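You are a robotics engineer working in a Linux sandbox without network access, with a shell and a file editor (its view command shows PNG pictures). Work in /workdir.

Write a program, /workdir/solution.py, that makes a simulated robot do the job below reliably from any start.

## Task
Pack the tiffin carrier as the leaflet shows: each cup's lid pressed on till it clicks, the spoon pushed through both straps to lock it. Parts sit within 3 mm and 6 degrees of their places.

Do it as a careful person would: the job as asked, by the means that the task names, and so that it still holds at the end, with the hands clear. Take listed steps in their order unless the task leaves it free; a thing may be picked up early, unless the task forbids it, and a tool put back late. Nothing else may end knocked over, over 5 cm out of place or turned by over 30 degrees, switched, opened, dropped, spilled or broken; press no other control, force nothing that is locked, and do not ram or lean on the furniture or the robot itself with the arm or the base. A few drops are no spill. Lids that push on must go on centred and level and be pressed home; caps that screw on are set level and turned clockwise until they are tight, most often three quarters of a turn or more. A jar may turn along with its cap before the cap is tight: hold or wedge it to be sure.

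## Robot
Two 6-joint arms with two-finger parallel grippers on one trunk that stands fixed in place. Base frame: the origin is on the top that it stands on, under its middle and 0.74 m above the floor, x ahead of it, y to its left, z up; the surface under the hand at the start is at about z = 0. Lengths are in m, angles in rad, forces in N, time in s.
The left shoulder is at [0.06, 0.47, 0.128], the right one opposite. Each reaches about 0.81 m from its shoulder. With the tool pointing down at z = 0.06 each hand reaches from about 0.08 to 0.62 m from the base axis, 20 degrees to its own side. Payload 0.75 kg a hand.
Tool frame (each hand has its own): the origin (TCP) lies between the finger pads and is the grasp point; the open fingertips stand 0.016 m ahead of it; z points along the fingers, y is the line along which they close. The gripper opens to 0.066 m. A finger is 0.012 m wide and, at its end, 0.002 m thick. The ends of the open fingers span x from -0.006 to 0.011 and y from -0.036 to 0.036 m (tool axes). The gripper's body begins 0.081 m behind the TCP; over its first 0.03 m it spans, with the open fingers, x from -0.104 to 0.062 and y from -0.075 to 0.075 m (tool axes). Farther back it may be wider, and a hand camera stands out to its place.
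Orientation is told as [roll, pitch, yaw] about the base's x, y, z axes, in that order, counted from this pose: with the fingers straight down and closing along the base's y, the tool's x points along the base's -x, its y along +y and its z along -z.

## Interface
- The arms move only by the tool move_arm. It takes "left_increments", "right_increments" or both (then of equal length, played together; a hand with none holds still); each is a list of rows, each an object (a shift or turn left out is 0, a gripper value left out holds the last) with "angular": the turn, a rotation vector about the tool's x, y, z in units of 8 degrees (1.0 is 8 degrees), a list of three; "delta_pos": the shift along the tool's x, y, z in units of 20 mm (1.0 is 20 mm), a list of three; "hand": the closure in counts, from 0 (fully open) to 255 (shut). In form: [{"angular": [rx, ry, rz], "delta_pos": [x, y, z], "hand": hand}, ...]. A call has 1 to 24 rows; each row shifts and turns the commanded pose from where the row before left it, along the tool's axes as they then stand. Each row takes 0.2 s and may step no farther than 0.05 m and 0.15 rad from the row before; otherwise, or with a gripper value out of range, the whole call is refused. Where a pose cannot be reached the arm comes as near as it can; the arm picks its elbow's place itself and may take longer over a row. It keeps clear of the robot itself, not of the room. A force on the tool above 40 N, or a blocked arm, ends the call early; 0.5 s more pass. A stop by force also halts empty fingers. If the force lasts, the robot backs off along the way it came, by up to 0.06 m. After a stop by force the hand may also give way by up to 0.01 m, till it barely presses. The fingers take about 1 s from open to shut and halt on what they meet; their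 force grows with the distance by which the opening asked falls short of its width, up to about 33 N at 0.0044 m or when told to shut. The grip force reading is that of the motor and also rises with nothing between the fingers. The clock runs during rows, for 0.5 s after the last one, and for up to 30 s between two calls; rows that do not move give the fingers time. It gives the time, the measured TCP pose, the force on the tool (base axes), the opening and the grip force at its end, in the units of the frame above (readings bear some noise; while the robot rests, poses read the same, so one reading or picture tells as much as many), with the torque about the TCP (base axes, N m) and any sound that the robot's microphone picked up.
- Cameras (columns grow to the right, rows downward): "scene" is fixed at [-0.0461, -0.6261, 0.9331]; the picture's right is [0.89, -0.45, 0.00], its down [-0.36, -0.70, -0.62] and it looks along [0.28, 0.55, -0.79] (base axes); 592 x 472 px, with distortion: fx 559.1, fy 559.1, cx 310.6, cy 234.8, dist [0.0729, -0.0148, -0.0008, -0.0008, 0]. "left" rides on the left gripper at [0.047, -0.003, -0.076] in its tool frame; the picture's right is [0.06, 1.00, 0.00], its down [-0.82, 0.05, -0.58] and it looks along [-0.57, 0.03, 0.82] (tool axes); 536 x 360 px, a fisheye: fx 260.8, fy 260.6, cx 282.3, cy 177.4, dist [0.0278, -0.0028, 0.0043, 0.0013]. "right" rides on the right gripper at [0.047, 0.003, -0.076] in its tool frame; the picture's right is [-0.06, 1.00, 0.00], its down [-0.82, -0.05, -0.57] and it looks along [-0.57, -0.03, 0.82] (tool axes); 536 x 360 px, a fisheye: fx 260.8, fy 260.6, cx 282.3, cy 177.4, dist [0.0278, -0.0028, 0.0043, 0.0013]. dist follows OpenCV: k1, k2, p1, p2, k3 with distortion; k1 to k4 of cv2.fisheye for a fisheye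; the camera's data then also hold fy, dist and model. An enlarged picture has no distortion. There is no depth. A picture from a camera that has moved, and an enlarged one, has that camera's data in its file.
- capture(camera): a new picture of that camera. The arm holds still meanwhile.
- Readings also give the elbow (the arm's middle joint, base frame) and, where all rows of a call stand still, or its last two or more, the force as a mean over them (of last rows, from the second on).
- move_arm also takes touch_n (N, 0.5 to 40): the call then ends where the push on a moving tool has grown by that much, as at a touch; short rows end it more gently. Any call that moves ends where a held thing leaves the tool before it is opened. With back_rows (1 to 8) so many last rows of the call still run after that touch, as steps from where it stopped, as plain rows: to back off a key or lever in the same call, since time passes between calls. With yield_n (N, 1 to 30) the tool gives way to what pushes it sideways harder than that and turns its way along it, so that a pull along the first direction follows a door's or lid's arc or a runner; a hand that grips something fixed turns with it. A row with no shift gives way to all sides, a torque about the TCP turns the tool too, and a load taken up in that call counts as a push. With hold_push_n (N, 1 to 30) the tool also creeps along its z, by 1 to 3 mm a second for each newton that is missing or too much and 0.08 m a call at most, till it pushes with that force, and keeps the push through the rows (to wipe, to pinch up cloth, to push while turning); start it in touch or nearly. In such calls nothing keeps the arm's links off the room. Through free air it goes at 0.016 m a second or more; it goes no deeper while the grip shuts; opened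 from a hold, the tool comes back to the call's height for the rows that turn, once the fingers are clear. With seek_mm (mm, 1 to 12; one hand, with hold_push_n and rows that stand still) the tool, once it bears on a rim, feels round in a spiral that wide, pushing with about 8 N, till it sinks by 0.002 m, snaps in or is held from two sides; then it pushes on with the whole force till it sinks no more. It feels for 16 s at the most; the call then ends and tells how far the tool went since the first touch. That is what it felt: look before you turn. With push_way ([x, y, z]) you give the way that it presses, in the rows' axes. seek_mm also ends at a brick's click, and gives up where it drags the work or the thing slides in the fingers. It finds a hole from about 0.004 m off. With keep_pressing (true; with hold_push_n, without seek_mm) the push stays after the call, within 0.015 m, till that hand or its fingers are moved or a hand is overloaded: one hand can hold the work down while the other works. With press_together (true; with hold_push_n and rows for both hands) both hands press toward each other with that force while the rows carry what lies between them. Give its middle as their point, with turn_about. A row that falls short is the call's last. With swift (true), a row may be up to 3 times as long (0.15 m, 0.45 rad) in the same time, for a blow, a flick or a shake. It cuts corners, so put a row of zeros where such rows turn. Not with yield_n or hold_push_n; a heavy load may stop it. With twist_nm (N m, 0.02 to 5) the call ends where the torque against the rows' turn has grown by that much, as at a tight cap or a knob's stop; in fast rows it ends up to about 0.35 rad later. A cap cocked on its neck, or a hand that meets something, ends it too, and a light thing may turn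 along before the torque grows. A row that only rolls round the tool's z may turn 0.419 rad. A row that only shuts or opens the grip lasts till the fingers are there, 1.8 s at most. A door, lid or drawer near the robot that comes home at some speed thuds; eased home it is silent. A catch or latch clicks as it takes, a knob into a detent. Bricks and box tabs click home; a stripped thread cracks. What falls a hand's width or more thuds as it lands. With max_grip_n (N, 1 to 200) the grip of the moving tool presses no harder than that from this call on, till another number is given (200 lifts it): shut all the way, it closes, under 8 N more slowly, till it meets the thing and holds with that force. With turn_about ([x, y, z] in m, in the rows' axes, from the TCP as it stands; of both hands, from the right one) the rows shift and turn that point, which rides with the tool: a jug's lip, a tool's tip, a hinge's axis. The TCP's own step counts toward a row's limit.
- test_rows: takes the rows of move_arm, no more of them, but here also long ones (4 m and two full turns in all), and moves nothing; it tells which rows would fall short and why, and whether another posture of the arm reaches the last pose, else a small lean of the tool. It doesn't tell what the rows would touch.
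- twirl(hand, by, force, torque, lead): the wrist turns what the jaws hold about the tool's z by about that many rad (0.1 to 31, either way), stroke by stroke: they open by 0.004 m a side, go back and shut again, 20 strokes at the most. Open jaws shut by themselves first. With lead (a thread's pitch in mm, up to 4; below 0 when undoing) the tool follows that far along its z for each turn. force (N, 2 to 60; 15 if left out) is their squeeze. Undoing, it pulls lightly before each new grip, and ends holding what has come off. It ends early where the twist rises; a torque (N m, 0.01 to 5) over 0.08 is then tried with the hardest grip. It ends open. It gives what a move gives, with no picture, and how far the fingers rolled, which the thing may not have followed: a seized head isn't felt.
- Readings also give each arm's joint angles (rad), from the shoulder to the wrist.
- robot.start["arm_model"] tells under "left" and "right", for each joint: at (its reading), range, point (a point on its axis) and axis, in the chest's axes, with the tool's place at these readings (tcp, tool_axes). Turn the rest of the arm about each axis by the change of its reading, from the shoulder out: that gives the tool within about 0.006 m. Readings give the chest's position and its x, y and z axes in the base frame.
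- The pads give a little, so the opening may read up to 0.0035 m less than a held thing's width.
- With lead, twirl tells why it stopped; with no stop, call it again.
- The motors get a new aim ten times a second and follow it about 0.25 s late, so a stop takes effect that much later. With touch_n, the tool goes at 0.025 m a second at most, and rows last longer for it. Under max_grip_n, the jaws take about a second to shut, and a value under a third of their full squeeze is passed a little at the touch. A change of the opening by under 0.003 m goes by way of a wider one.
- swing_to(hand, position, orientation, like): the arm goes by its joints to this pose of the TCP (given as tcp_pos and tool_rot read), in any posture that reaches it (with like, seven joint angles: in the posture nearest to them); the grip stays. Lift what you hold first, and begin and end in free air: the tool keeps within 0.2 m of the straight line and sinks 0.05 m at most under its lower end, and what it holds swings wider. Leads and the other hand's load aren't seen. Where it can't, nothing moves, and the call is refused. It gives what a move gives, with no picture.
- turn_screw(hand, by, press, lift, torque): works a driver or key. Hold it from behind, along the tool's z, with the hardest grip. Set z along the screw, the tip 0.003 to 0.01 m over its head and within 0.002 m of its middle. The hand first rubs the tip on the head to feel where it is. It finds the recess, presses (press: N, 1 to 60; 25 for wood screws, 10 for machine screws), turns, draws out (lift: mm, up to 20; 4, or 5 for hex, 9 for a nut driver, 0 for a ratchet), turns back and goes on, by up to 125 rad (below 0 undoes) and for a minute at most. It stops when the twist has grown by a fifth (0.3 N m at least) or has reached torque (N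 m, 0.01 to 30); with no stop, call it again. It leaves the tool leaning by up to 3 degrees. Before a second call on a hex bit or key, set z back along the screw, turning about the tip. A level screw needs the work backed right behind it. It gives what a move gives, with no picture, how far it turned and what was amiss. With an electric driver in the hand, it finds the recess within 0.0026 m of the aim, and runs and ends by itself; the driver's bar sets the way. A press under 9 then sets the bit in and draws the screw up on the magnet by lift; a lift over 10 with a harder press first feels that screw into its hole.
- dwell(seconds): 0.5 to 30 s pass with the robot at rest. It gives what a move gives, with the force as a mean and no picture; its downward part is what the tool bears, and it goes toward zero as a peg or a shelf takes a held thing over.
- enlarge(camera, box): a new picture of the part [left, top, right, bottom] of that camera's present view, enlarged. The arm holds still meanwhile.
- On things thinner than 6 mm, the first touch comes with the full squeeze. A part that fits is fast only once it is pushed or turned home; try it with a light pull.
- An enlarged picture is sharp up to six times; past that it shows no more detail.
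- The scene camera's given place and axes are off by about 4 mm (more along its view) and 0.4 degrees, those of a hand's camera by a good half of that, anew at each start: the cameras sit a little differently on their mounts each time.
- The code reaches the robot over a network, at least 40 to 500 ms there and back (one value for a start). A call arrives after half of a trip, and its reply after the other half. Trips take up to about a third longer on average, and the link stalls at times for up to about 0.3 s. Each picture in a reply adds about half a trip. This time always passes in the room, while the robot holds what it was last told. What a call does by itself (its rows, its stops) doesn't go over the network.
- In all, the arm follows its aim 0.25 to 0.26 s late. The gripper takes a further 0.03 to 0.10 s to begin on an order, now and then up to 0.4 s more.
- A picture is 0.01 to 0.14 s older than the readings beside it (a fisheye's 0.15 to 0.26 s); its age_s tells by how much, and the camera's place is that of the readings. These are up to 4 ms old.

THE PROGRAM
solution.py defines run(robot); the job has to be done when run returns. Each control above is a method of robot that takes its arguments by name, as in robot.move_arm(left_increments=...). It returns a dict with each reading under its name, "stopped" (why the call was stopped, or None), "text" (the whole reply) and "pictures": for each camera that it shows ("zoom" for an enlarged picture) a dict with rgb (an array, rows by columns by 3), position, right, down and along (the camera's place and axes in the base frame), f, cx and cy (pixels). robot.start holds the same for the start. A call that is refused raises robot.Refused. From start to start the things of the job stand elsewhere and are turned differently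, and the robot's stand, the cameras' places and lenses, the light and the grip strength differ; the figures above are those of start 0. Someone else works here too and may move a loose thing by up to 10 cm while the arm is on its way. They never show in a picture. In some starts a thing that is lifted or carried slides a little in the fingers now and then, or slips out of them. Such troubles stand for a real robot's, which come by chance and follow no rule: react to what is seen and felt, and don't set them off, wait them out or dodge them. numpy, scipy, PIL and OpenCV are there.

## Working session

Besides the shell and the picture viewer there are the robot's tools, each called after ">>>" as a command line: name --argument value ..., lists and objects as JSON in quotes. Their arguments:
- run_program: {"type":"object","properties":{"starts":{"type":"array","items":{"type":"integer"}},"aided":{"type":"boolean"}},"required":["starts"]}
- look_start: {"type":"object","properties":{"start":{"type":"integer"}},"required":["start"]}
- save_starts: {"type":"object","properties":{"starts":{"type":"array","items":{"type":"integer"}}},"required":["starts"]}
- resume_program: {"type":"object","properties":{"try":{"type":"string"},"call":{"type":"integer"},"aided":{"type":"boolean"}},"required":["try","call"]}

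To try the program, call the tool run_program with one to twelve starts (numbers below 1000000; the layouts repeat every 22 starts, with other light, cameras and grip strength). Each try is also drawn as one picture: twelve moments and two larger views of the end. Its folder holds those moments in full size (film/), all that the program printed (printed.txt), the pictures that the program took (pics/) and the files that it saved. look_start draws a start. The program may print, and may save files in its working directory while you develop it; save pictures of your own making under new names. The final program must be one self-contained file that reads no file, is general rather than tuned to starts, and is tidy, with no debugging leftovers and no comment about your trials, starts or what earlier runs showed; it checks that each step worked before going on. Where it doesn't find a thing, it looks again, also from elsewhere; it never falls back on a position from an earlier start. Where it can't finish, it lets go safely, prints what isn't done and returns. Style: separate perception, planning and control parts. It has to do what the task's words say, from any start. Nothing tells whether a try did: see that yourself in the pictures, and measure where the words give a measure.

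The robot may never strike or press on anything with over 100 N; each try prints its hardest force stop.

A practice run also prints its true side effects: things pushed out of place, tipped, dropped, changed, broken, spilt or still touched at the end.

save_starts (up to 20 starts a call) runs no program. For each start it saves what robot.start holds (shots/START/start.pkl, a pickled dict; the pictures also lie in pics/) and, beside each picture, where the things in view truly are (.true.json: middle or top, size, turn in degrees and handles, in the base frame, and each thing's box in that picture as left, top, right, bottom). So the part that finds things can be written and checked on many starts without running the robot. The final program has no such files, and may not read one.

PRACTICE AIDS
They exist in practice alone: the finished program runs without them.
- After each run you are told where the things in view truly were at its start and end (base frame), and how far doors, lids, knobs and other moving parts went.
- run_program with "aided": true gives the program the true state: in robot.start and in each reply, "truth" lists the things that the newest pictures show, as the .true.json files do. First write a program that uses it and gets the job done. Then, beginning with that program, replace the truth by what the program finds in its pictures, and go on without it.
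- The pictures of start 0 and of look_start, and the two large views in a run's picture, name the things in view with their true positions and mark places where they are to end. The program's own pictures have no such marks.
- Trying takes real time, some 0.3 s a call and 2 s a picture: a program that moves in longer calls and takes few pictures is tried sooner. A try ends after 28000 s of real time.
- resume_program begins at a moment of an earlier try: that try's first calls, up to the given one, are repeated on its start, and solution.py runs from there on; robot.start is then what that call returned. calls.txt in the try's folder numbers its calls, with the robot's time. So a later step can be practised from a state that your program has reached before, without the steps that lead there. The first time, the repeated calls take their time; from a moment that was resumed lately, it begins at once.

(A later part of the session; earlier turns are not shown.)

View /workdir/v/a.png

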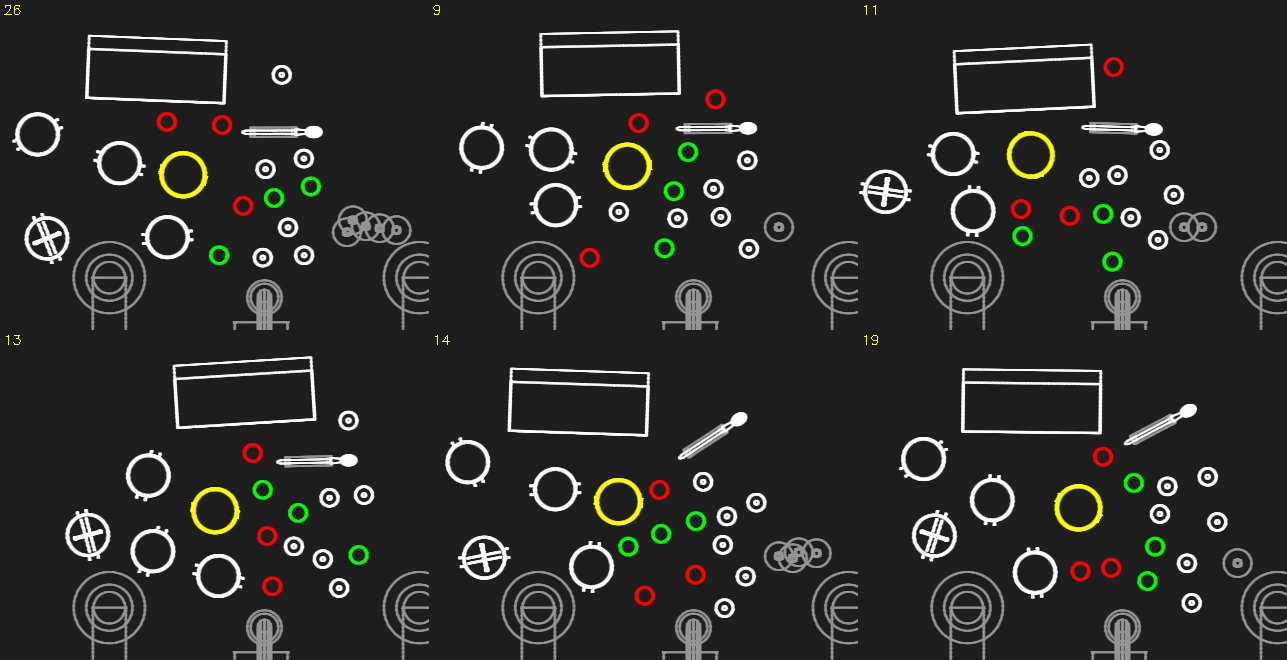

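```bash
cd /workdir && wc -l src/* && cat src/60_planning.py
```

```text
   140 src/00_head.py
   197 src/10_shapes.py
   155 src/20_robot.py
   269 src/30_vision.py
   288 src/40_world.py
   155 src/50_finder.py
   118 src/55_tracker.py
   366 src/60_planning.py
   131 src/70_control.py
   283 src/80_job.py
  2102 total
# ======================================================================================
# Planning: grasps and seats
# ======================================================================================

FRAME_FLOOR, TIER_PITCH, TIER_FLOOR, LID_SEAT, STRAP_TOP, CUP_RADIUS = 5, 56, 6, 27, 203.3, 32.9
CUP_BEARINGS = 90 * DEG, 210 * DEG, 330 * DEG
HOVER = 70 * MM
FINE, FAIR = (1.2, 2.5), (2.2, 4)


class Grasp:
    """The tool's pose in a part's axes, the part's width there, and the openings to take it and let it go."""

    def __init__(self, tool, width, opening, release, cost=0):
        self.tool, self.width, self.opening, self.release, self.cost = tool, width, opening, release, cost


def lookout(thing, tool):
    """From where the hand looks at a thing before it takes it there; a tier's lugs have to show."""
    return raised(tool, HOVER) @ pose([50 * MM * (thing.kind in TIERS), 0, 0])


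def pinch(point, bearing, lean, roll):
    """The tool pose that closes along the bearing, its pads reaching down to the point."""
    rot = rot_z((bearing - 90) * DEG) @ rot_x(roll * DEG) @ rot_y(lean * DEG) @ TOOL_DOWN
    pad = np.multiply(point, MM) + UP * PAD_RADIUS * (abs(rot[2, 0]) + abs(rot[2, 2]))
    return pose(pad - rot @ PAD, rot)


def both_ways(*angles):
    return [0] + [side * angle for angle in angles for side in (-1, 1)]


def grasps_for(thing):
    """Leaning costs something, and so does a poor view of the part from the hand's camera."""
    def family(point, bearings, leans, sizes, cost=0, roll=0):
        return [Grasp(pinch(point, bearing, lean, roll), *np.multiply(sizes, MM), cost + abs(lean) / 15)
                for bearing in bearings for lean in leans]

    steep = np.array(both_ways(15, 28, 38, 45, 50, 54))
    back, forth = steep[steep <= 0], steep[steep > 0]
    if thing.kind == "lid":
        options = family((0, 0, 9.8), [0], steep, (12.4, 30, 20))
    elif thing.kind in ROUND:
        options = (family((26, 0, 23.5), [0, 180], [0, -12, -24], (2.8, 16, 8))
                   + family((26, 0, 23.5), [0, 180], [12, 24], (2.8, 16, 8), 1)
                   + family((0, 0, 17), [0], back, (53.5, 66, 66), 0.3)
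                   + family((0, 0, 17), [0], forth, (53.5, 66, 66), 2))
    elif thing.kind == "cover":
        options = family((0, 0, 37.5), [0], steep[:9], (8.1, 30, 24))
    elif thing.kind == "spoon":
        neck, sizes = (62, 0, -3.5), (13, 40, 36)
        options = [grasp for roll in both_ways(8, 16)
                   for bearing, leans, cost in ((-90, back, 0), (-90, forth, 8), (90, steep, 8))
                   for grasp in family(neck, [bearing], leans, sizes, cost + abs(roll) / 4, roll)]
    else:
        floor = 46 if thing.kind == "rice tier" else 39
        options = [grasp for angle in both_ways(15, 30) for grasp in
                   family(rot_z(angle * DEG) @ [0, 62.7, floor], [90 + angle, angle - 90],
                          both_ways(12, 24), (3.3, 18, 10), abs(angle) / 15)]
    return sorted(options, key=lambda grasp: grasp.cost)


def symmetries(thing):
    count = 24 if thing.kind in ROUND else 1 if thing.kind == "spoon" else 2
    return [pose(rot=rot_z(2 * np.pi * k / count)) for k in range(count)]


class Seat:
    """Where a part goes, on a base or on the table (None).

    Its way holds the part's poses from its place back to free air; the robot looks at each
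    of these stations, and has an aim for how near it comes (mm, across and along the way).
    If it snags, it feels for the opening along the tight direction. The part is pressed on
    with the forces in turn and has to end within the play. A part that clicks onto its base
    then goes on to another seat, and takes the base along.
    """

    def __init__(self, base, place, stations, axis=UP, forces=(2,), play=(4, 4), tight=0 * UP, then=None):
        self.base, self.forces, self.play, self.then = base, forces, np.multiply(play, MM), then
        self.way = [place @ pose(np.multiply(offset, MM if np.ndim(offset) else axis * MM)) for offset in stations]
        self.aims, self.tight = list(stations.values()), tight

    def pose(self, station=0):
        return base_of(self.base) @ self.way[station]

    def poses(self):
        return [self.pose(station) for station in range(len(self.way))]

    def direction(self):
        return unit(self.pose(1)[:3, 3] - self.pose()[:3, 3])

    def nearest_turn(self, thing):
        """The turn that leaves the thing looking the same and best lines its axes up with the seat."""
        angle = yaw_of(inverse(thing.pose()) @ self.pose())
        step = 2 * np.pi / len(symmetries(thing))
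        return pose(rot=rot_z(angle if thing.kind in ROUND else step * round(angle / step)))

    def miss(self, thing, station=0):
        return deviation(thing.pose() @ self.nearest_turn(thing), self.pose(station), thing.shape.skin,
                         self.direction())

    def station_of(self, thing):
        """The station at which the thing is, or None if it is off the way."""
        misses = np.array([self.miss(thing, station) for station in range(len(self.way))])
        station = int(norm(misses).argmin())
        return station if (misses[station] < [8 * MM, 35 * MM]).all() else None

    def holds(self, thing):
        return thing.bearer is self.base and not self.then and (self.miss(thing) < self.play).all()


def tier_seat(frame, level):
    """A tier slips in between the straps from the side; then its lugs go down over their tips."""
    height = FRAME_FLOOR + level * TIER_PITCH
    top = STRAP_TOP - height
    between = [top - depth for depth in (125, 67, 48, 35) if top - depth > 14]
    stations = [0, 7, *between, top - 24, (0, 28, top - 20), (0, 28, top + 10)]
    return Seat(frame, pose(UP * height * MM), dict.fromkeys(stations, FAIR), forces=(3,))


def cover_seat(frame):
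    stations = {0: FAIR, 7: FAIR, 16: FAIR, 27: FINE, 40: FAIR}
    return Seat(frame, pose(UP * (FRAME_FLOOR + 3 * TIER_PITCH) * MM), stations, forces=(3,), tight=AHEAD)


def cup_place(bearing):
    return pose(rot_z(bearing) @ [CUP_RADIUS, 0, TIER_FLOOR] * MM)


def cup_seat(dish, bearing):
    return Seat(dish, cup_place(bearing), {0: FINE, 6: FINE, 20: FAIR, 37: FAIR, 68: FAIR})


def lid_seat(cup, dish, bearing):
    """Once the lid is on, the cup is set right by it."""
    closed = Seat(dish, raised(cup_place(bearing), LID_SEAT * MM), {0: FINE, 5: FINE, 37: FAIR, 68: FAIR},
                  play=(2.2, 4))
    return Seat(cup, pose(UP * LID_SEAT * MM), {0: (2.2, 4.5), 8: FINE, 20: FAIR, 40: FAIR},
                forces=(4, 7, 11, 15), then=closed)


def spoon_seat(frame, side):
    """The blade passes the middle of the first slot and dips a little toward the cover."""
    line = pose(rot=rot_z(side)) @ pose([67.5 * MM, 0, 184.7 * MM], rot_y(-0.6 * DEG))
    guided = 3, 4
    stations = {0: (3.5, 0.9), 8: guided, 20: guided, 30: FAIR, 45: FAIR, 90: guided, 135: guided, 153: guided,
                163: FINE, 185: FAIR}
    return Seat(frame, line @ pose([-39.2 * MM, 0, 0]), stations, axis=AHEAD, forces=(), play=(7, 2.2),
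                tight=UP)


def table_seat(thing, x, y, yaw):
    lying = pose(UP * 3.4 * MM, rot_y(-1.35 * DEG)) if thing.kind == "spoon" else pose()
    return Seat(None, pose([x, y, 0], rot_z(yaw)) @ lying, {0: (4, 4), 8: (4, 4), 45: (4, 4)})


# ======================================================================================
# Planning: clearance, transfers and paths
# ======================================================================================

Transfer = namedtuple("Transfer", "cost limb grasp turn seat")
TOO_COSTLY, RELAY_COST, FREE_AIR = 30, 3, 20 * MM


def gap_between(movers, obstacles, limit):
    """The least distance between two lists of placed shapes, or the limit if that is less."""
    centres = np.array([carry(place, shape.centre) for shape, place in obstacles])
    radii = np.array([shape.radius for shape, _ in obstacles])
    for shape, place in movers:
        for k in np.flatnonzero(norm(centres - carry(place, shape.centre)) < radii + shape.radius + limit):
            other, where = obstacles[k]
            relative = inverse(where) @ place
            limit = other.gap_to(carry(relative, shape.skin), limit)
            limit = shape.gap_to(carry(inverse(relative), other.skin), limit)
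            if limit <= 0:
                return 0
    return limit


def height_of(movers):
    return min((shape.skin @ place[2, :3]).min() + place[2, 3] for shape, place in movers)


def gap_to_base(limb, palm):
    """The robot by itself keeps the palm well clear of the arm's base."""
    return gap_between([palm], [limb.base()], 80 * MM) - 40 * MM


def strain(joints):
    """What a posture costs: more near the joints' limits and with the arm stretched."""
    room = np.minimum(joints - JOINT_LOW, JOINT_HIGH - joints).min()
    if room < 0.03 or joints[2] < 0.42 or joints[4] < 0.2:
        return np.inf
    return (2 * max(0, 1 - room / 0.25) ** 2 + 8 * max(0, 1.15 - joints[2]) ** 2
            + 4 * max(0, 0.6 - joints[4]) + 0.04 * joints[5] ** 2)


def straight(limb, start, goal, step=4 * MM):
    """The joint path on which the tool goes straight from one pose to another."""
    delta = difference(goal, start)
    count = int(max(norm(delta[:3]) / step, norm(delta[3:]) / 0.05)) + 1
    return [limb.solve(nudged(start, delta * (k + 1) / count)) for k in range(count)]


class Planner:
    """Chooses arms, grasps, spots and paths in the world as it is known."""

    def __init__(self, world):
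        self.world = world

    def obstacles(self, mover):
        things = [(thing.shape, thing.pose()) for thing in self.world.things if not thing.goes_with(mover)]
        return self.world.fixtures() + things

    def overhang(self, points):
        """How far points lie beyond the part of the table on which the job's things were seen."""
        planes = self.world.ground.equations
        return max(0, (points[:, :2] @ planes[:, :2].T + planes[:, 2]).max())

    def crowding(self, limb, tools, opening, obstacles):
        """What it costs that the arm passes near things at these poses."""
        gap = 15 * MM
        for tool in tools:
            upper, fore, palm, *fingers = limb.shapes(limb.solve(tool), opening)
            gap = min(height_of([fore, palm]), gap_between([fore, palm], obstacles, 2 * gap)) / 2
            gap = gap_between([upper, *fingers], obstacles, min(gap, gap_to_base(limb, palm)))
            if gap < 1.2 * MM:
                return np.inf
        return 9 * MM / gap - 0.6 + 12 * self.overhang(carry(tools[0], PALM.skin[::12]))

    def stances(self, thing, places, taking):
        """A function of limb and grasp: the cost and the thing's turn that suit these places best."""
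        obstacles, turns = self.obstacles(thing), symmetries(thing)

        @lru_cache(maxsize=None)
        def stance(limb, grasp):
            ways = [[place @ turn @ grasp.tool for place in places] for turn in turns]
            if taking:
                ways = [[tool, raised(tool, 25 * MM), lookout(thing, tool)] for tool, *_ in ways]
            strains = [max(strain(limb.true_joints(tool) - limb.errors[:6]) for tool in (way[0], way[-1]))
                       for way in ways]
            best = TOO_COSTLY, None
            for k in np.argsort(strains):
                if strains[k] < best[0] - 0.2:
                    opening = grasp.opening if taking else grasp.release
                    cost = strains[k] + self.crowding(limb, ways[k], opening, obstacles)
                    best = (cost, turns[k]) if cost < best[0] else best
            return best
        return stance

    def cheapest(self, grasps, taking, putting, seat, bound):
        best = Transfer(bound, None, None, None, seat)
        for grasp, limb in itertools.product(grasps, self.world.limbs.values()):
            if grasp.cost < best.cost and grasp.cost + taking(limb, grasp)[0] < best.cost:
                cost = grasp.cost + taking(limb, grasp)[0] + putting(limb, grasp)[0]
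                if cost < best.cost:
                    best = Transfer(cost, limb, grasp, taking(limb, grasp)[1], seat)
        return best

    def transfer(self, thing, seat):
        """The best way to bring a thing to a seat, or else to a spot from which that is easier."""
        grasps = grasps_for(thing)
        taking = self.stances(thing, [thing.pose()], True)
        putting = self.stances(thing, seat.poses(), False)
        best = self.cheapest(grasps, taking, putting, seat, TOO_COSTLY)
        for spot in self.spots(thing)[:8 if thing.kind in ROUND else 60] if best.cost > RELAY_COST + 3 else []:
            resting = self.stances(thing, spot.poses(), True)
            first = self.cheapest(grasps, taking, resting, spot, best.cost - RELAY_COST)
            second = self.cheapest(grasps, resting, putting, seat, best.cost - RELAY_COST - first.cost)
            if first.limb and second.limb:
                best = first._replace(cost=first.cost + second.cost + RELAY_COST)
        if best.limb is None:
            raise Setback(f"no arm can bring the {thing.kind} to its place")
        return best

    def effort(self, thing, seat):
        """What it costs to put a thing on a seat, if it can be taken in any way."""
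        putting = self.stances(thing, seat.poses(), False)
        return self.cheapest(grasps_for(thing), lambda *_: (0, None), putting, seat, TOO_COSTLY).cost

    def turn_for(self, thing, grasp, seat):
        """The turn at which a thing best goes to a seat as it sits in the hand, or None."""
        actual = Grasp(inverse(thing.local), grasp.width, grasp.opening, grasp.release)
        return self.stances(thing, seat.poses(), False)(thing.bearer, actual)[1]

    def spots(self, thing):
        """Seats on free parts of the table; roomy ones near to both arms come first."""
        obstacles, options = self.obstacles(thing), []
        yaws = np.arange(0, 2 * np.pi / len(symmetries(thing)) - DEG, 30 * DEG)
        for x, y, yaw in itertools.product(np.arange(0.1, 0.56, 0.04), np.arange(-0.32, 0.6, 0.04), yaws):
            seat = table_seat(thing, x, y, yaw)
            if self.overhang(carry(seat.pose(), thing.shape.skin[::6])) == 0:
                gap = gap_between([(thing.shape, seat.pose())], obstacles, 3 * FREE_AIR)
                if gap > FREE_AIR:
                    reach = max(norm(limb.shoulder[:2, 3] - [x, y]) for limb in self.world.limbs.values())
                    options.append((reach - 2 * gap, seat))
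        return [seat for _, seat in sorted(options, key=lambda option: option[0])]

    def gauge(self, limb, opening=None):
        """A function of the joints: the gap between the limb with its load and all else."""
        others = [link for other in self.world.limbs.values() if other is not limb for link in other.shapes()]
        obstacles = self.obstacles(limb) + others
        carried = [(t.shape, inverse(limb.pose()) @ t.pose()) for t in self.world.things if t.goes_with(limb)]

        def gap(joints, floor=0):
            links = limb.shapes(joints, opening)
            load = [(shape, links[2][1] @ local) for shape, local in carried]
            least = min(height_of(links[1:] + load) - floor, gap_to_base(limb, links[2]),
                        gap_between(links[2:3] + load, links[:1], 2 * FREE_AIR))
            return min(gap_between(links[1:] + load, obstacles, least), 3 * gap_between(links[:1], obstacles, 0.01))
        return gap

    def rise(self, limb):
        """How far the tool has to go straight up to be in free air, or as free as it can get."""
        gap, gaps = self.gauge(limb), []
        for height in np.arange(13) * FREE_AIR:
            joints = limb.solve(raised(limb.pose(), height))
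            if gaps and (gaps[-1] > 1.1 * FREE_AIR or np.isinf(strain(joints))):
                break
            gaps.append(gap(joints))
        return np.argmax(gaps) * FREE_AIR

    def route(self, limb, goal, lowest):
        """Joint paths up and across to where a straight way leads on to the goal; a load stays upright."""
        held, gap = self.world.held_by(limb), self.gauge(limb)

        def upright(joints):
            return limb.solve(levelled(limb.pose(joints) @ held.local) @ inverse(held.local)) if held else joints

        def via(tool, height, radius):
            tool = raised(tool, max(0, max(lowest, height) - tool[2, 3]))
            outward = (tool[:3, 3] - limb.shoulder[:3, 3]) * [1, 1, 0]
            for reach in np.linspace(min(radius, norm(outward)), 0.36, 16):
                joints = limb.solve(pose(unit(outward) * reach - outward) @ tool)
                if np.isfinite(strain(joints)):
                    break
            return joints

        def across(first, last):
            length = norm(limb.pose(last)[:3, 3] - limb.pose(first)[:3, 3])
            count = int(abs(last - first).max() / 0.05 + length / 0.025)
            return [upright(first + (last - first) * (k + 1) / (count + 1)) for k in range(count)] + [last]

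        needs = [min(FREE_AIR, 0.7 * gap(end)) for end in (limb.joints, limb.solve(goal))]
        best = -0.6 * FREE_AIR, None
        for radius, height in itertools.product((1, 0.4, 0.28), (0.1, 0.15, 0.2, 0.25, 0.28, 0.31, 0.34)):
            first, last = via(limb.pose(), height, radius), via(goal, height, radius)
            legs = [straight(limb, limb.pose(), limb.pose(first), 0.015), across(first, last),
                    straight(limb, limb.pose(last), goal, 0.015)]
            path = np.concatenate(legs)
            if (path < JOINT_LOW).any() or (path > JOINT_HIGH).any() or abs(np.diff(path, axis=0)).max() > 0.6:
                continue
            spare = 0
            for leg, need, floor in ((legs[1], FREE_AIR, 55 * MM), (legs[0], needs[0], 0), (legs[2], needs[1], 0)):
                for joints in leg:
                    if spare > best[0] and need > 0:
                        spare = min(spare, (gap(joints, floor) / need - 1) * FREE_AIR)
            best = (spare, legs[:2]) if spare > best[0] else best
            if spare == 0:
                break
        if best[1] is None:
            raise Setback("there is no free way for the arm")
        return best[1]
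```

```bash
cd /workdir && cat src/70_control.py src/80_job.py
```

```text
# ======================================================================================
# Control
# ======================================================================================

FAST, STEADY, SLOW = 0.17, 0.06, 0.03


class Arm:
    """Drives a limb. A joint rests off its command by its droop and trails it by its friction."""

    FRICTION = np.array([[3, 9, 8, 2.5, 4.5, 2.5], [0, 1.8, 0, 0, 0, 0]]) * 1e-3
    DROOP = np.array([[0, 3.5, 0, 0, 1.5, 0], [0, 3, 1.7, 8, 4, 0]]) * 1e-3
    COMPLIANCE = np.array([7, 4.2, 2, 25, 12, 60]) * 1e-3

    def __init__(self, robot, world, limb):
        self.robot, self.world, self.limb = robot, world, limb
        self.aim = limb.reckoned(limb.joints)
        self.trims = {way: np.zeros(6) for way in (-1, 1)}
        self.reply, self.clicked = robot.start, False

    def call(self, control, **arguments):
        try:
            self.reply = control(**arguments)
        except self.robot.Refused as refusal:
            raise Setback(f"a move was refused: {refusal}") from refusal
        self.clicked |= any(sound in str(self.reply.get("heard")) for sound in ("snap", "click"))
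        for limb in self.world.limbs.values():
            before = limb.joints
            limb.read(self.reply)
            self.world.unsettle(limb, 0.002 * np.sqrt(abs(limb.joints - before)))
        if self.reply["stopped"]:
            self.aim = self.limb.reckoned(self.limb.joints)
            raise Setback(f"the arm stopped: {self.reply['stopped']}")

    def play(self, rows, opening):
        if opening is not None:
            rows[0]["hand"] = int(round(255 * (1 - opening / FULL_OPENING)))
        for chunk in np.array_split(rows, -(-len(rows) // 24)):
            self.call(self.robot.move_arm, **{self.limb.name + "_increments": list(chunk)})

    def command(self, joints, ways, push=0 * UP):
        """The joint command that holds these readings, each joint moving one way or resting."""
        held = self.world.held_by(self.limb)
        forces = [(2, PAD, -push)] + ([(2, held.local[:3, 3], -UP * WEIGHTS[held.kind])] if held else [])
        load = gravity_torques(joints)
        trim = (self.trims[1] * (1 + ways) + self.trims[-1] * (1 - ways)) / 2
        return (joints + trim + ways * (self.FRICTION[0] + self.FRICTION[1] * abs(load))
                - self.DROOP[0] - self.DROOP[1] * load - self.COMPLIANCE * joint_torques(joints, forces))

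    def send(self, commands, opening=None):
        """Plays joint commands as rows; the robot keeps its last aim between calls."""
        rows = []
        for goal in map(self.limb.reckoned, commands):
            start, delta = self.aim, difference(goal, self.aim)
            count = int(max(norm(delta[:3]) / 0.048, norm(delta[3:]) / 0.145)) + 1
            for k in range(count):
                aim = nudged(start, delta * (k + 1) / count)
                step = inverse(self.aim) @ aim
                rows.append({"delta_pos": (step[:3, 3] / 0.02).tolist(),
                             "angular": (vector_of(step[:3, :3]) / (8 * DEG)).tolist()})
                self.aim = aim
        self.play(rows, opening)

    def regain_aim(self):
        """Sets the robot's aim anew to where the arm is; it shifts the aim by itself near its body."""
        name = self.limb.name
        aim = self.limb.reckoned(self.command(self.limb.joints, 0))
        angles = Rotation.from_matrix(aim[:3, :3] @ TOOL_DOWN).as_euler("xyz")
        with suppress(Setback):
            self.call(self.robot.swing_to, hand=name, position=aim[:3, 3].tolist(),
                      orientation=angles.tolist(), like=self.reply[name + "_joint angles"])
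            self.aim = aim

    def paced(self, path, speed):
        """One joint vector for each row of a path, starting and ending softly."""
        tools = [self.limb.reckoned(joints) for joints in path]
        deltas = np.array([difference(b, a) for a, b in zip(tools, tools[1:])])
        effort = np.cumsum(np.r_[0, np.maximum(norm(deltas[:, :3]), 0.3 * norm(deltas[:, 3:])) + 1e-9])
        count = int(effort[-1] / (0.2 * speed) + min(2, effort[-1] / 0.01)) + 1
        rates = np.minimum(2.5, np.minimum(np.arange(count), np.arange(count)[::-1]) + 1)
        marks = np.cumsum(rates) / rates.sum() * effort[-1]
        return list(np.array([np.interp(marks, effort, column) for column in np.transpose(path)]).T)

    def follow(self, legs, speed, free=True, opening=None):
        """Follows joint paths, leading each joint by its friction; in free air it learns the lead."""
        commands, last = [], self.limb.joints
        for path in legs:
            rows = self.paced([last] + path, speed)
            moves = np.ptp([last] + rows, axis=0) > 0.0012
            for joints in rows:
                ways, last = np.sign(joints - last) * moves, joints
                commands.append(self.command(joints, ways))
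        self.send(commands + commands[-1:] + [self.command(last, 0)], opening)
        if free and abs(last - self.limb.joints).max() > 0.025:
            self.regain_aim()
        elif free:
            for way, trim in self.trims.items():
                trim += 0.3 * (ways == way) * np.clip(last - self.limb.joints, -0.008, 0.008)
                trim.clip(-0.015, 0.015, out=trim)

    def travel(self, legs):
        self.regain_aim()
        self.follow(legs, FAST)

    def slide(self, goal, speed=STEADY, free=True, opening=None):
        path = straight(self.limb, self.limb.pose(), goal)
        if abs(np.diff([self.limb.joints] + path, axis=0)).max() > 0.6:
            raise Setback("the arm cannot go straight there")
        self.follow([path], speed, free, opening)

    def settle(self, goal, points, tolerance, direction=UP, free=True):
        """Tries until these points of the tool are within the tolerance (mm, across and along)."""
        for _ in range(5):
            if (deviation(self.limb.pose(), goal, points, direction) < np.multiply(tolerance, MM)).all():
                break
            self.slide(goal, SLOW, free)

    def press(self, goal, push):
        """Aims at the goal while the fingertips push with this force."""
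        joints = self.limb.solve(goal)
        ways = np.clip((self.limb.solve(pose(unit(push) * MM) @ goal) - joints) / 0.001, -1, 1)
        start = joints_for(inverse(self.limb.shoulder) @ self.aim)
        self.send(np.linspace(start, self.command(joints, ways, push), 4)[1:])

    def relax(self):
        self.send([self.command(self.limb.joints, 0)])

    def grip(self, opening):
        self.play([{}], opening)


# ======================================================================================
# The job: handling one thing
# ======================================================================================

SAFE_HEIGHT = 0.31
FINGERTIPS = np.array([PAD + [0, 0.01, 0], PAD - [0, 0.01, 0]])


def view(x, y, yaw, lean=0):
    return pose([x, y, SAFE_HEIGHT], rot_z(yaw * DEG) @ rot_y(lean * DEG) @ TOOL_DOWN)


RESTS = {"left": view(0.30, 0.47, 35), "right": view(0.06, -0.88, -90)}
VIEWS = [("left", RESTS["left"]), ("right", view(0.28, -0.46, 100, 10)), ("right", view(0.36, -0.33, 35, 10)),
         ("left", view(0.24, 0.27, -105, 10)), ("left", view(0.36, 0.25, -20)), ("left", view(0.25, 0.45, 115, 10))]


class Handler:
    """Takes things and puts them down, looking before and after each step."""

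    def __init__(self, robot):
        self.world = World(robot.start)
        self.eyes, self.planner = Eyes(robot, self.world), Planner(self.world)
        self.tracker = Tracker(self.eyes)
        self.arms = {limb: Arm(robot, self.world, limb) for limb in self.world.limbs.values()}
        self.limb, self.grasp = self.world.limbs["left"], None

    @property
    def arm(self):
        return self.arms[self.limb]

    def lift(self, limb):
        rise = self.planner.rise(limb)
        if rise:
            self.arms[limb].slide(raised(limb.pose(), rise))

    def approach(self, limb, goal, lowest=0):
        """Takes the tool through free air to where a straight way leads on to the goal."""
        self.lift(limb)
        self.arms[limb].travel(self.planner.route(limb, goal, lowest))

    def park(self, *limbs):
        for limb in limbs:
            if deviation(limb.pose(), RESTS[limb.name], PALM.skin).max() > 0.04:
                self.approach(limb, RESTS[limb.name], SAFE_HEIGHT)

    def survey(self, wanted, least=0):
        """Looks over the table from ever more places, until the wanted things are found."""
        world = self.world
        self.park(self.limb, *self.arms)
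        overview = self.eyes.overview()
        self.tracker.take_stock(overview)
        for place in Search(self.eyes, overview).rods():
            world.note(ROD, place)
        for count, (opening, (name, goal)) in enumerate(itertools.product((FULL_OPENING, 5 * MM), VIEWS)):
            limb = world.limbs[name]
            if count >= least and not set(wanted) & set(world.missing):
                break
            with suppress(Setback):
                self.approach(limb, goal, SAFE_HEIGHT)
                if not world.held_by(limb) and abs(limb.opening - opening) > 3 * MM:
                    self.arms[limb].grip(opening)
                picture = self.eyes.calibrate(limb)
                self.tracker.take_stock(picture)
                for place in Search(self.eyes, picture).rods() if name == "right" else []:
                    world.note(ROD, place)

    def seek(self, thing):
        """Looks for a missing thing near where it was, and then all over the table."""
        eyes, world = self.eyes, self.world
        if thing in world.things:
            Search(eyes, eyes.hand_picture(self.limb)).run()
        if thing in world.things and thing in world.missing:
            Search(eyes, eyes.scene_picture(thing, margin=0.14)).run()
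        if thing in world.missing:
            self.survey([thing])
        if thing in world.missing:
            raise Unfinished(f"the {thing.kind} is nowhere to be seen")

    def take(self, thing, transfer):
        def above(height):
            return raised(thing.pose() @ grasp.tool, height)

        self.park(*(limb for limb in self.arms if limb is not transfer.limb))
        limb, grasp = self.limb, self.grasp = transfer.limb, transfer.grasp
        arm, eyes, tracker = self.arm, self.eyes, self.tracker
        thing.turn(transfer.turn)
        hover = lookout(thing, above(0))
        self.approach(limb, hover)
        if norm(difference(limb.pose(), hover)[:3]) > 25 * MM:
            tracker.check_frame(eyes.scene_picture(tracker.frame, margin=0.08))
            arm.slide(hover, FAST / 2)
        if self.planner.gauge(limb, FULL_OPENING)(limb.joints) > FREE_AIR / 2:
            arm.grip(FULL_OPENING)
        picture = eyes.calibrate(limb)
        tracker.recognise(picture, thing)
        tracker.review(picture, hover, thing)
        if deviation(lookout(thing, above(0)), hover, FINGERTIPS).max() > 15 * MM:
            raise Setback("it has been moved")
        if thing.kind in TIERS:
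            tracker.check_lugs(picture, thing)
        arm.slide(above(27 * MM), opening=grasp.opening)
        tracker.recognise(eyes.hand_picture(limb), thing)
        arm.settle(above(25 * MM), FINGERTIPS, (2.5, 6))
        arm.slide(above(3 * MM))
        arm.settle(above(0), FINGERTIPS, (1, 1.5))
        arm.grip(0)
        if abs(limb.opening - grasp.width) > min(3 * MM, 0.6 * grasp.width):
            arm.grip(grasp.opening)
            self.world.loosen(thing, NUDGED)
            raise Setback("the fingers missed it")
        self.world.hand_over(thing, limb)
        self.world.loosen(thing, slip_of(thing) + spread(1, 1, 1, 1))

    def check_hold(self, thing):
        if self.limb.opening < 0.45 * self.grasp.width:
            self.world.lose(thing)
            raise Setback("it has slipped out of the fingers")

    def deliver(self, thing, seat):
        """Carries what is held to a seat and presses it on; unless it has to click, it is let go there."""
        station = seat.station_of(thing)
        if station is None:
            self.lift(self.limb)
            self.check_hold(thing)
            self.eyes.measure([self.eyes.hand_picture(self.limb)], thing, slip_of(thing), 9 * slip_of(thing))
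            turn, station = self.planner.turn_for(thing, self.grasp, seat), len(seat.way) - 1
            if turn is None:
                raise Setback("it cannot be put there as it sits in the hand")
            thing.turn(inverse(turn))
            self.approach(self.limb, seat.pose(station) @ inverse(thing.local))
            if thing.kind in TIERS:
                picture = self.eyes.scene_picture(thing)
                if self.eyes.measure([picture], thing, slip_of(thing)):
                    self.tracker.check_lugs(picture, thing)
        else:
            thing.turn(seat.nearest_turn(thing))
        self.arm.clicked = False
        self.lead_in(thing, seat, station)
        self.press_on(thing, seat)
        if seat.then:
            self.world.loosen(seat.base, SLID)
            self.world.pin(thing, seat.pose(), spread(0.2, 0.4, 0.5, 50), seat.base)
            self.world.hand_over(seat.base, thing)
        else:
            self.let_go(thing, seat)

    def lead_in(self, thing, seat, station):
        """Leads what is held from station to station; where it snags or slides, it goes back by one."""
        def goal():
            return seat.pose(station) @ pose(seat.tight * shift * MM) @ inverse(thing.local)

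        limb, arm = self.limb, self.arm
        shift, shifts, advanced = 0, itertools.cycle((1.2, -1.2, 0, 2.4, -2.4, 0)), False
        for _ in range(len(seat.way) + 12):
            if seat.then and arm.clicked:
                return
            self.check_hold(thing)
            if self.tracker.watch(limb, thing, seat) and (seat.miss(thing, station) < 4.5 * MM).all():
                arm.settle(goal(), carry(thing.local, thing.shape.skin), seat.aims[station], seat.direction(),
                           free=station > 0)
                if station == 0:
                    return
                station, advanced = station - 1, True
            elif advanced:
                station, advanced, shift = station + 1, False, next(shifts)
            else:
                station = min(station + 1, len(seat.way) - 1)
            arm.slide(goal(), 1.5 * SLOW, free=station > 0)
        raise Setback("it does not go in")

    def press_on(self, thing, seat):
        arm, goal = self.arm, seat.pose() @ inverse(thing.local)
        for force in seat.forces:
            arm.press(goal, -UP * force)
            if arm.clicked:
                break
        if seat.then and not arm.clicked:
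            arm.slide(seat.pose(2) @ inverse(thing.local))
            self.world.loosen(seat.base, SLID)
            raise Setback("it did not click")
        if seat.forces:
            arm.relax()

    def let_go(self, thing, seat):
        self.world.hand_over(thing, seat.base)
        self.arm.grip(self.grasp.release)
        self.arm.slide(raised(self.limb.pose(), 45 * MM))
        self.tracker.see_off(self.limb, thing, seat)

    def spot_for(self, thing):
        """A free spot on the table for a thing as it sits in the hand, or None."""
        spots = self.planner.spots(thing)
        return next((spot for spot in spots if self.planner.turn_for(thing, self.grasp, spot) is not None), None)

    def fill(self, seat, thing):
        """Brings a thing to its seat; after a setback it goes on from how things then stand."""
        spot, setbacks = None, 0
        for _ in range(18):
            seat = seat.then if seat.then and seat.base.bearer is thing else seat
            try:
                if self.tracker.frame in self.world.missing:
                    self.seek(self.tracker.frame)
                elif thing in self.world.missing:
                    self.seek(thing)
                elif thing.bearer is self.limb:
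                    if setbacks:
                        self.arm.grip(0)
                        self.check_hold(thing)
                    self.deliver(thing, (self.spot_for(thing) if setbacks > 2 else spot) or seat)
                elif seat.holds(thing):
                    return
                else:
                    transfer = self.planner.transfer(thing, seat)
                    self.take(thing, transfer)
                    spot, setbacks = None if transfer.seat is seat else transfer.seat, 0
            except Setback as setback:
                print(f"{thing.kind}: {setback}")
                setbacks += 1
        raise Unfinished(f"the {thing.kind} could not be brought to its place")

    def withdraw(self):
        """Sets down what is still held and takes both hands away."""
        for _ in range(3):
            with suppress(Setback):
                thing = self.world.held_by(self.limb)
                spot = thing and self.spot_for(thing)
                if spot:
                    self.deliver(thing, spot)
                self.park(self.limb, *self.arms)


# ======================================================================================
# The job: the leaflet's steps
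# ======================================================================================

class Packer:
    """Packs the carrier from the bottom up."""

    def __init__(self, handler):
        self.handler, self.world, self.frame = handler, handler.world, handler.tracker.frame
        self.to_do = ["rice tier", "empty tier", *["pickle cup"] * 3, *["lid"] * 3,
                      "empty tier", *["chutney cup"] * 3, *["lid"] * 3, "cover", "spoon"]

    def pick(self, kind):
        if not self.world.loose(kind):
            self.handler.seek(next(thing for thing in self.world.missing if thing.kind == kind))
        return min(self.world.loose(kind), key=lambda thing: distance(thing, self.frame.pose()))

    def put_next(self, seat):
        thing = self.pick(self.to_do[0])
        self.handler.fill(seat, thing)
        self.to_do.pop(0)
        return thing

    def lock_side(self):
        """The frame looks the same from both ends; the spoon's bowl goes where the arms reach better."""
        spoon = self.pick("spoon")
        return min((0, np.pi), key=lambda side: self.handler.planner.effort(spoon, spoon_seat(self.frame, side)))

    def pack(self):
        self.handler.survey(list(self.world.missing), least=2)
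        self.pick("frame")
        self.put_next(tier_seat(self.frame, 0))
        side = self.lock_side()
        bearings = np.add(CUP_BEARINGS, side)
        for level in (1, 2):
            dish = self.put_next(tier_seat(self.frame, level))
            cups = [self.put_next(cup_seat(dish, bearing)) for bearing in bearings]
            for cup, bearing in zip(cups, bearings):
                self.put_next(lid_seat(cup, dish, bearing))
        self.put_next(cover_seat(self.frame))
        self.put_next(spoon_seat(self.frame, side))


def run(robot):
    handler = Handler(robot)
    packer = Packer(handler)
    try:
        packer.pack()
    except (Setback, Unfinished) as reason:
        print(f"Not finished: {reason}. Not packed: {', '.join(packer.to_do)}.")
    handler.withdraw()
```

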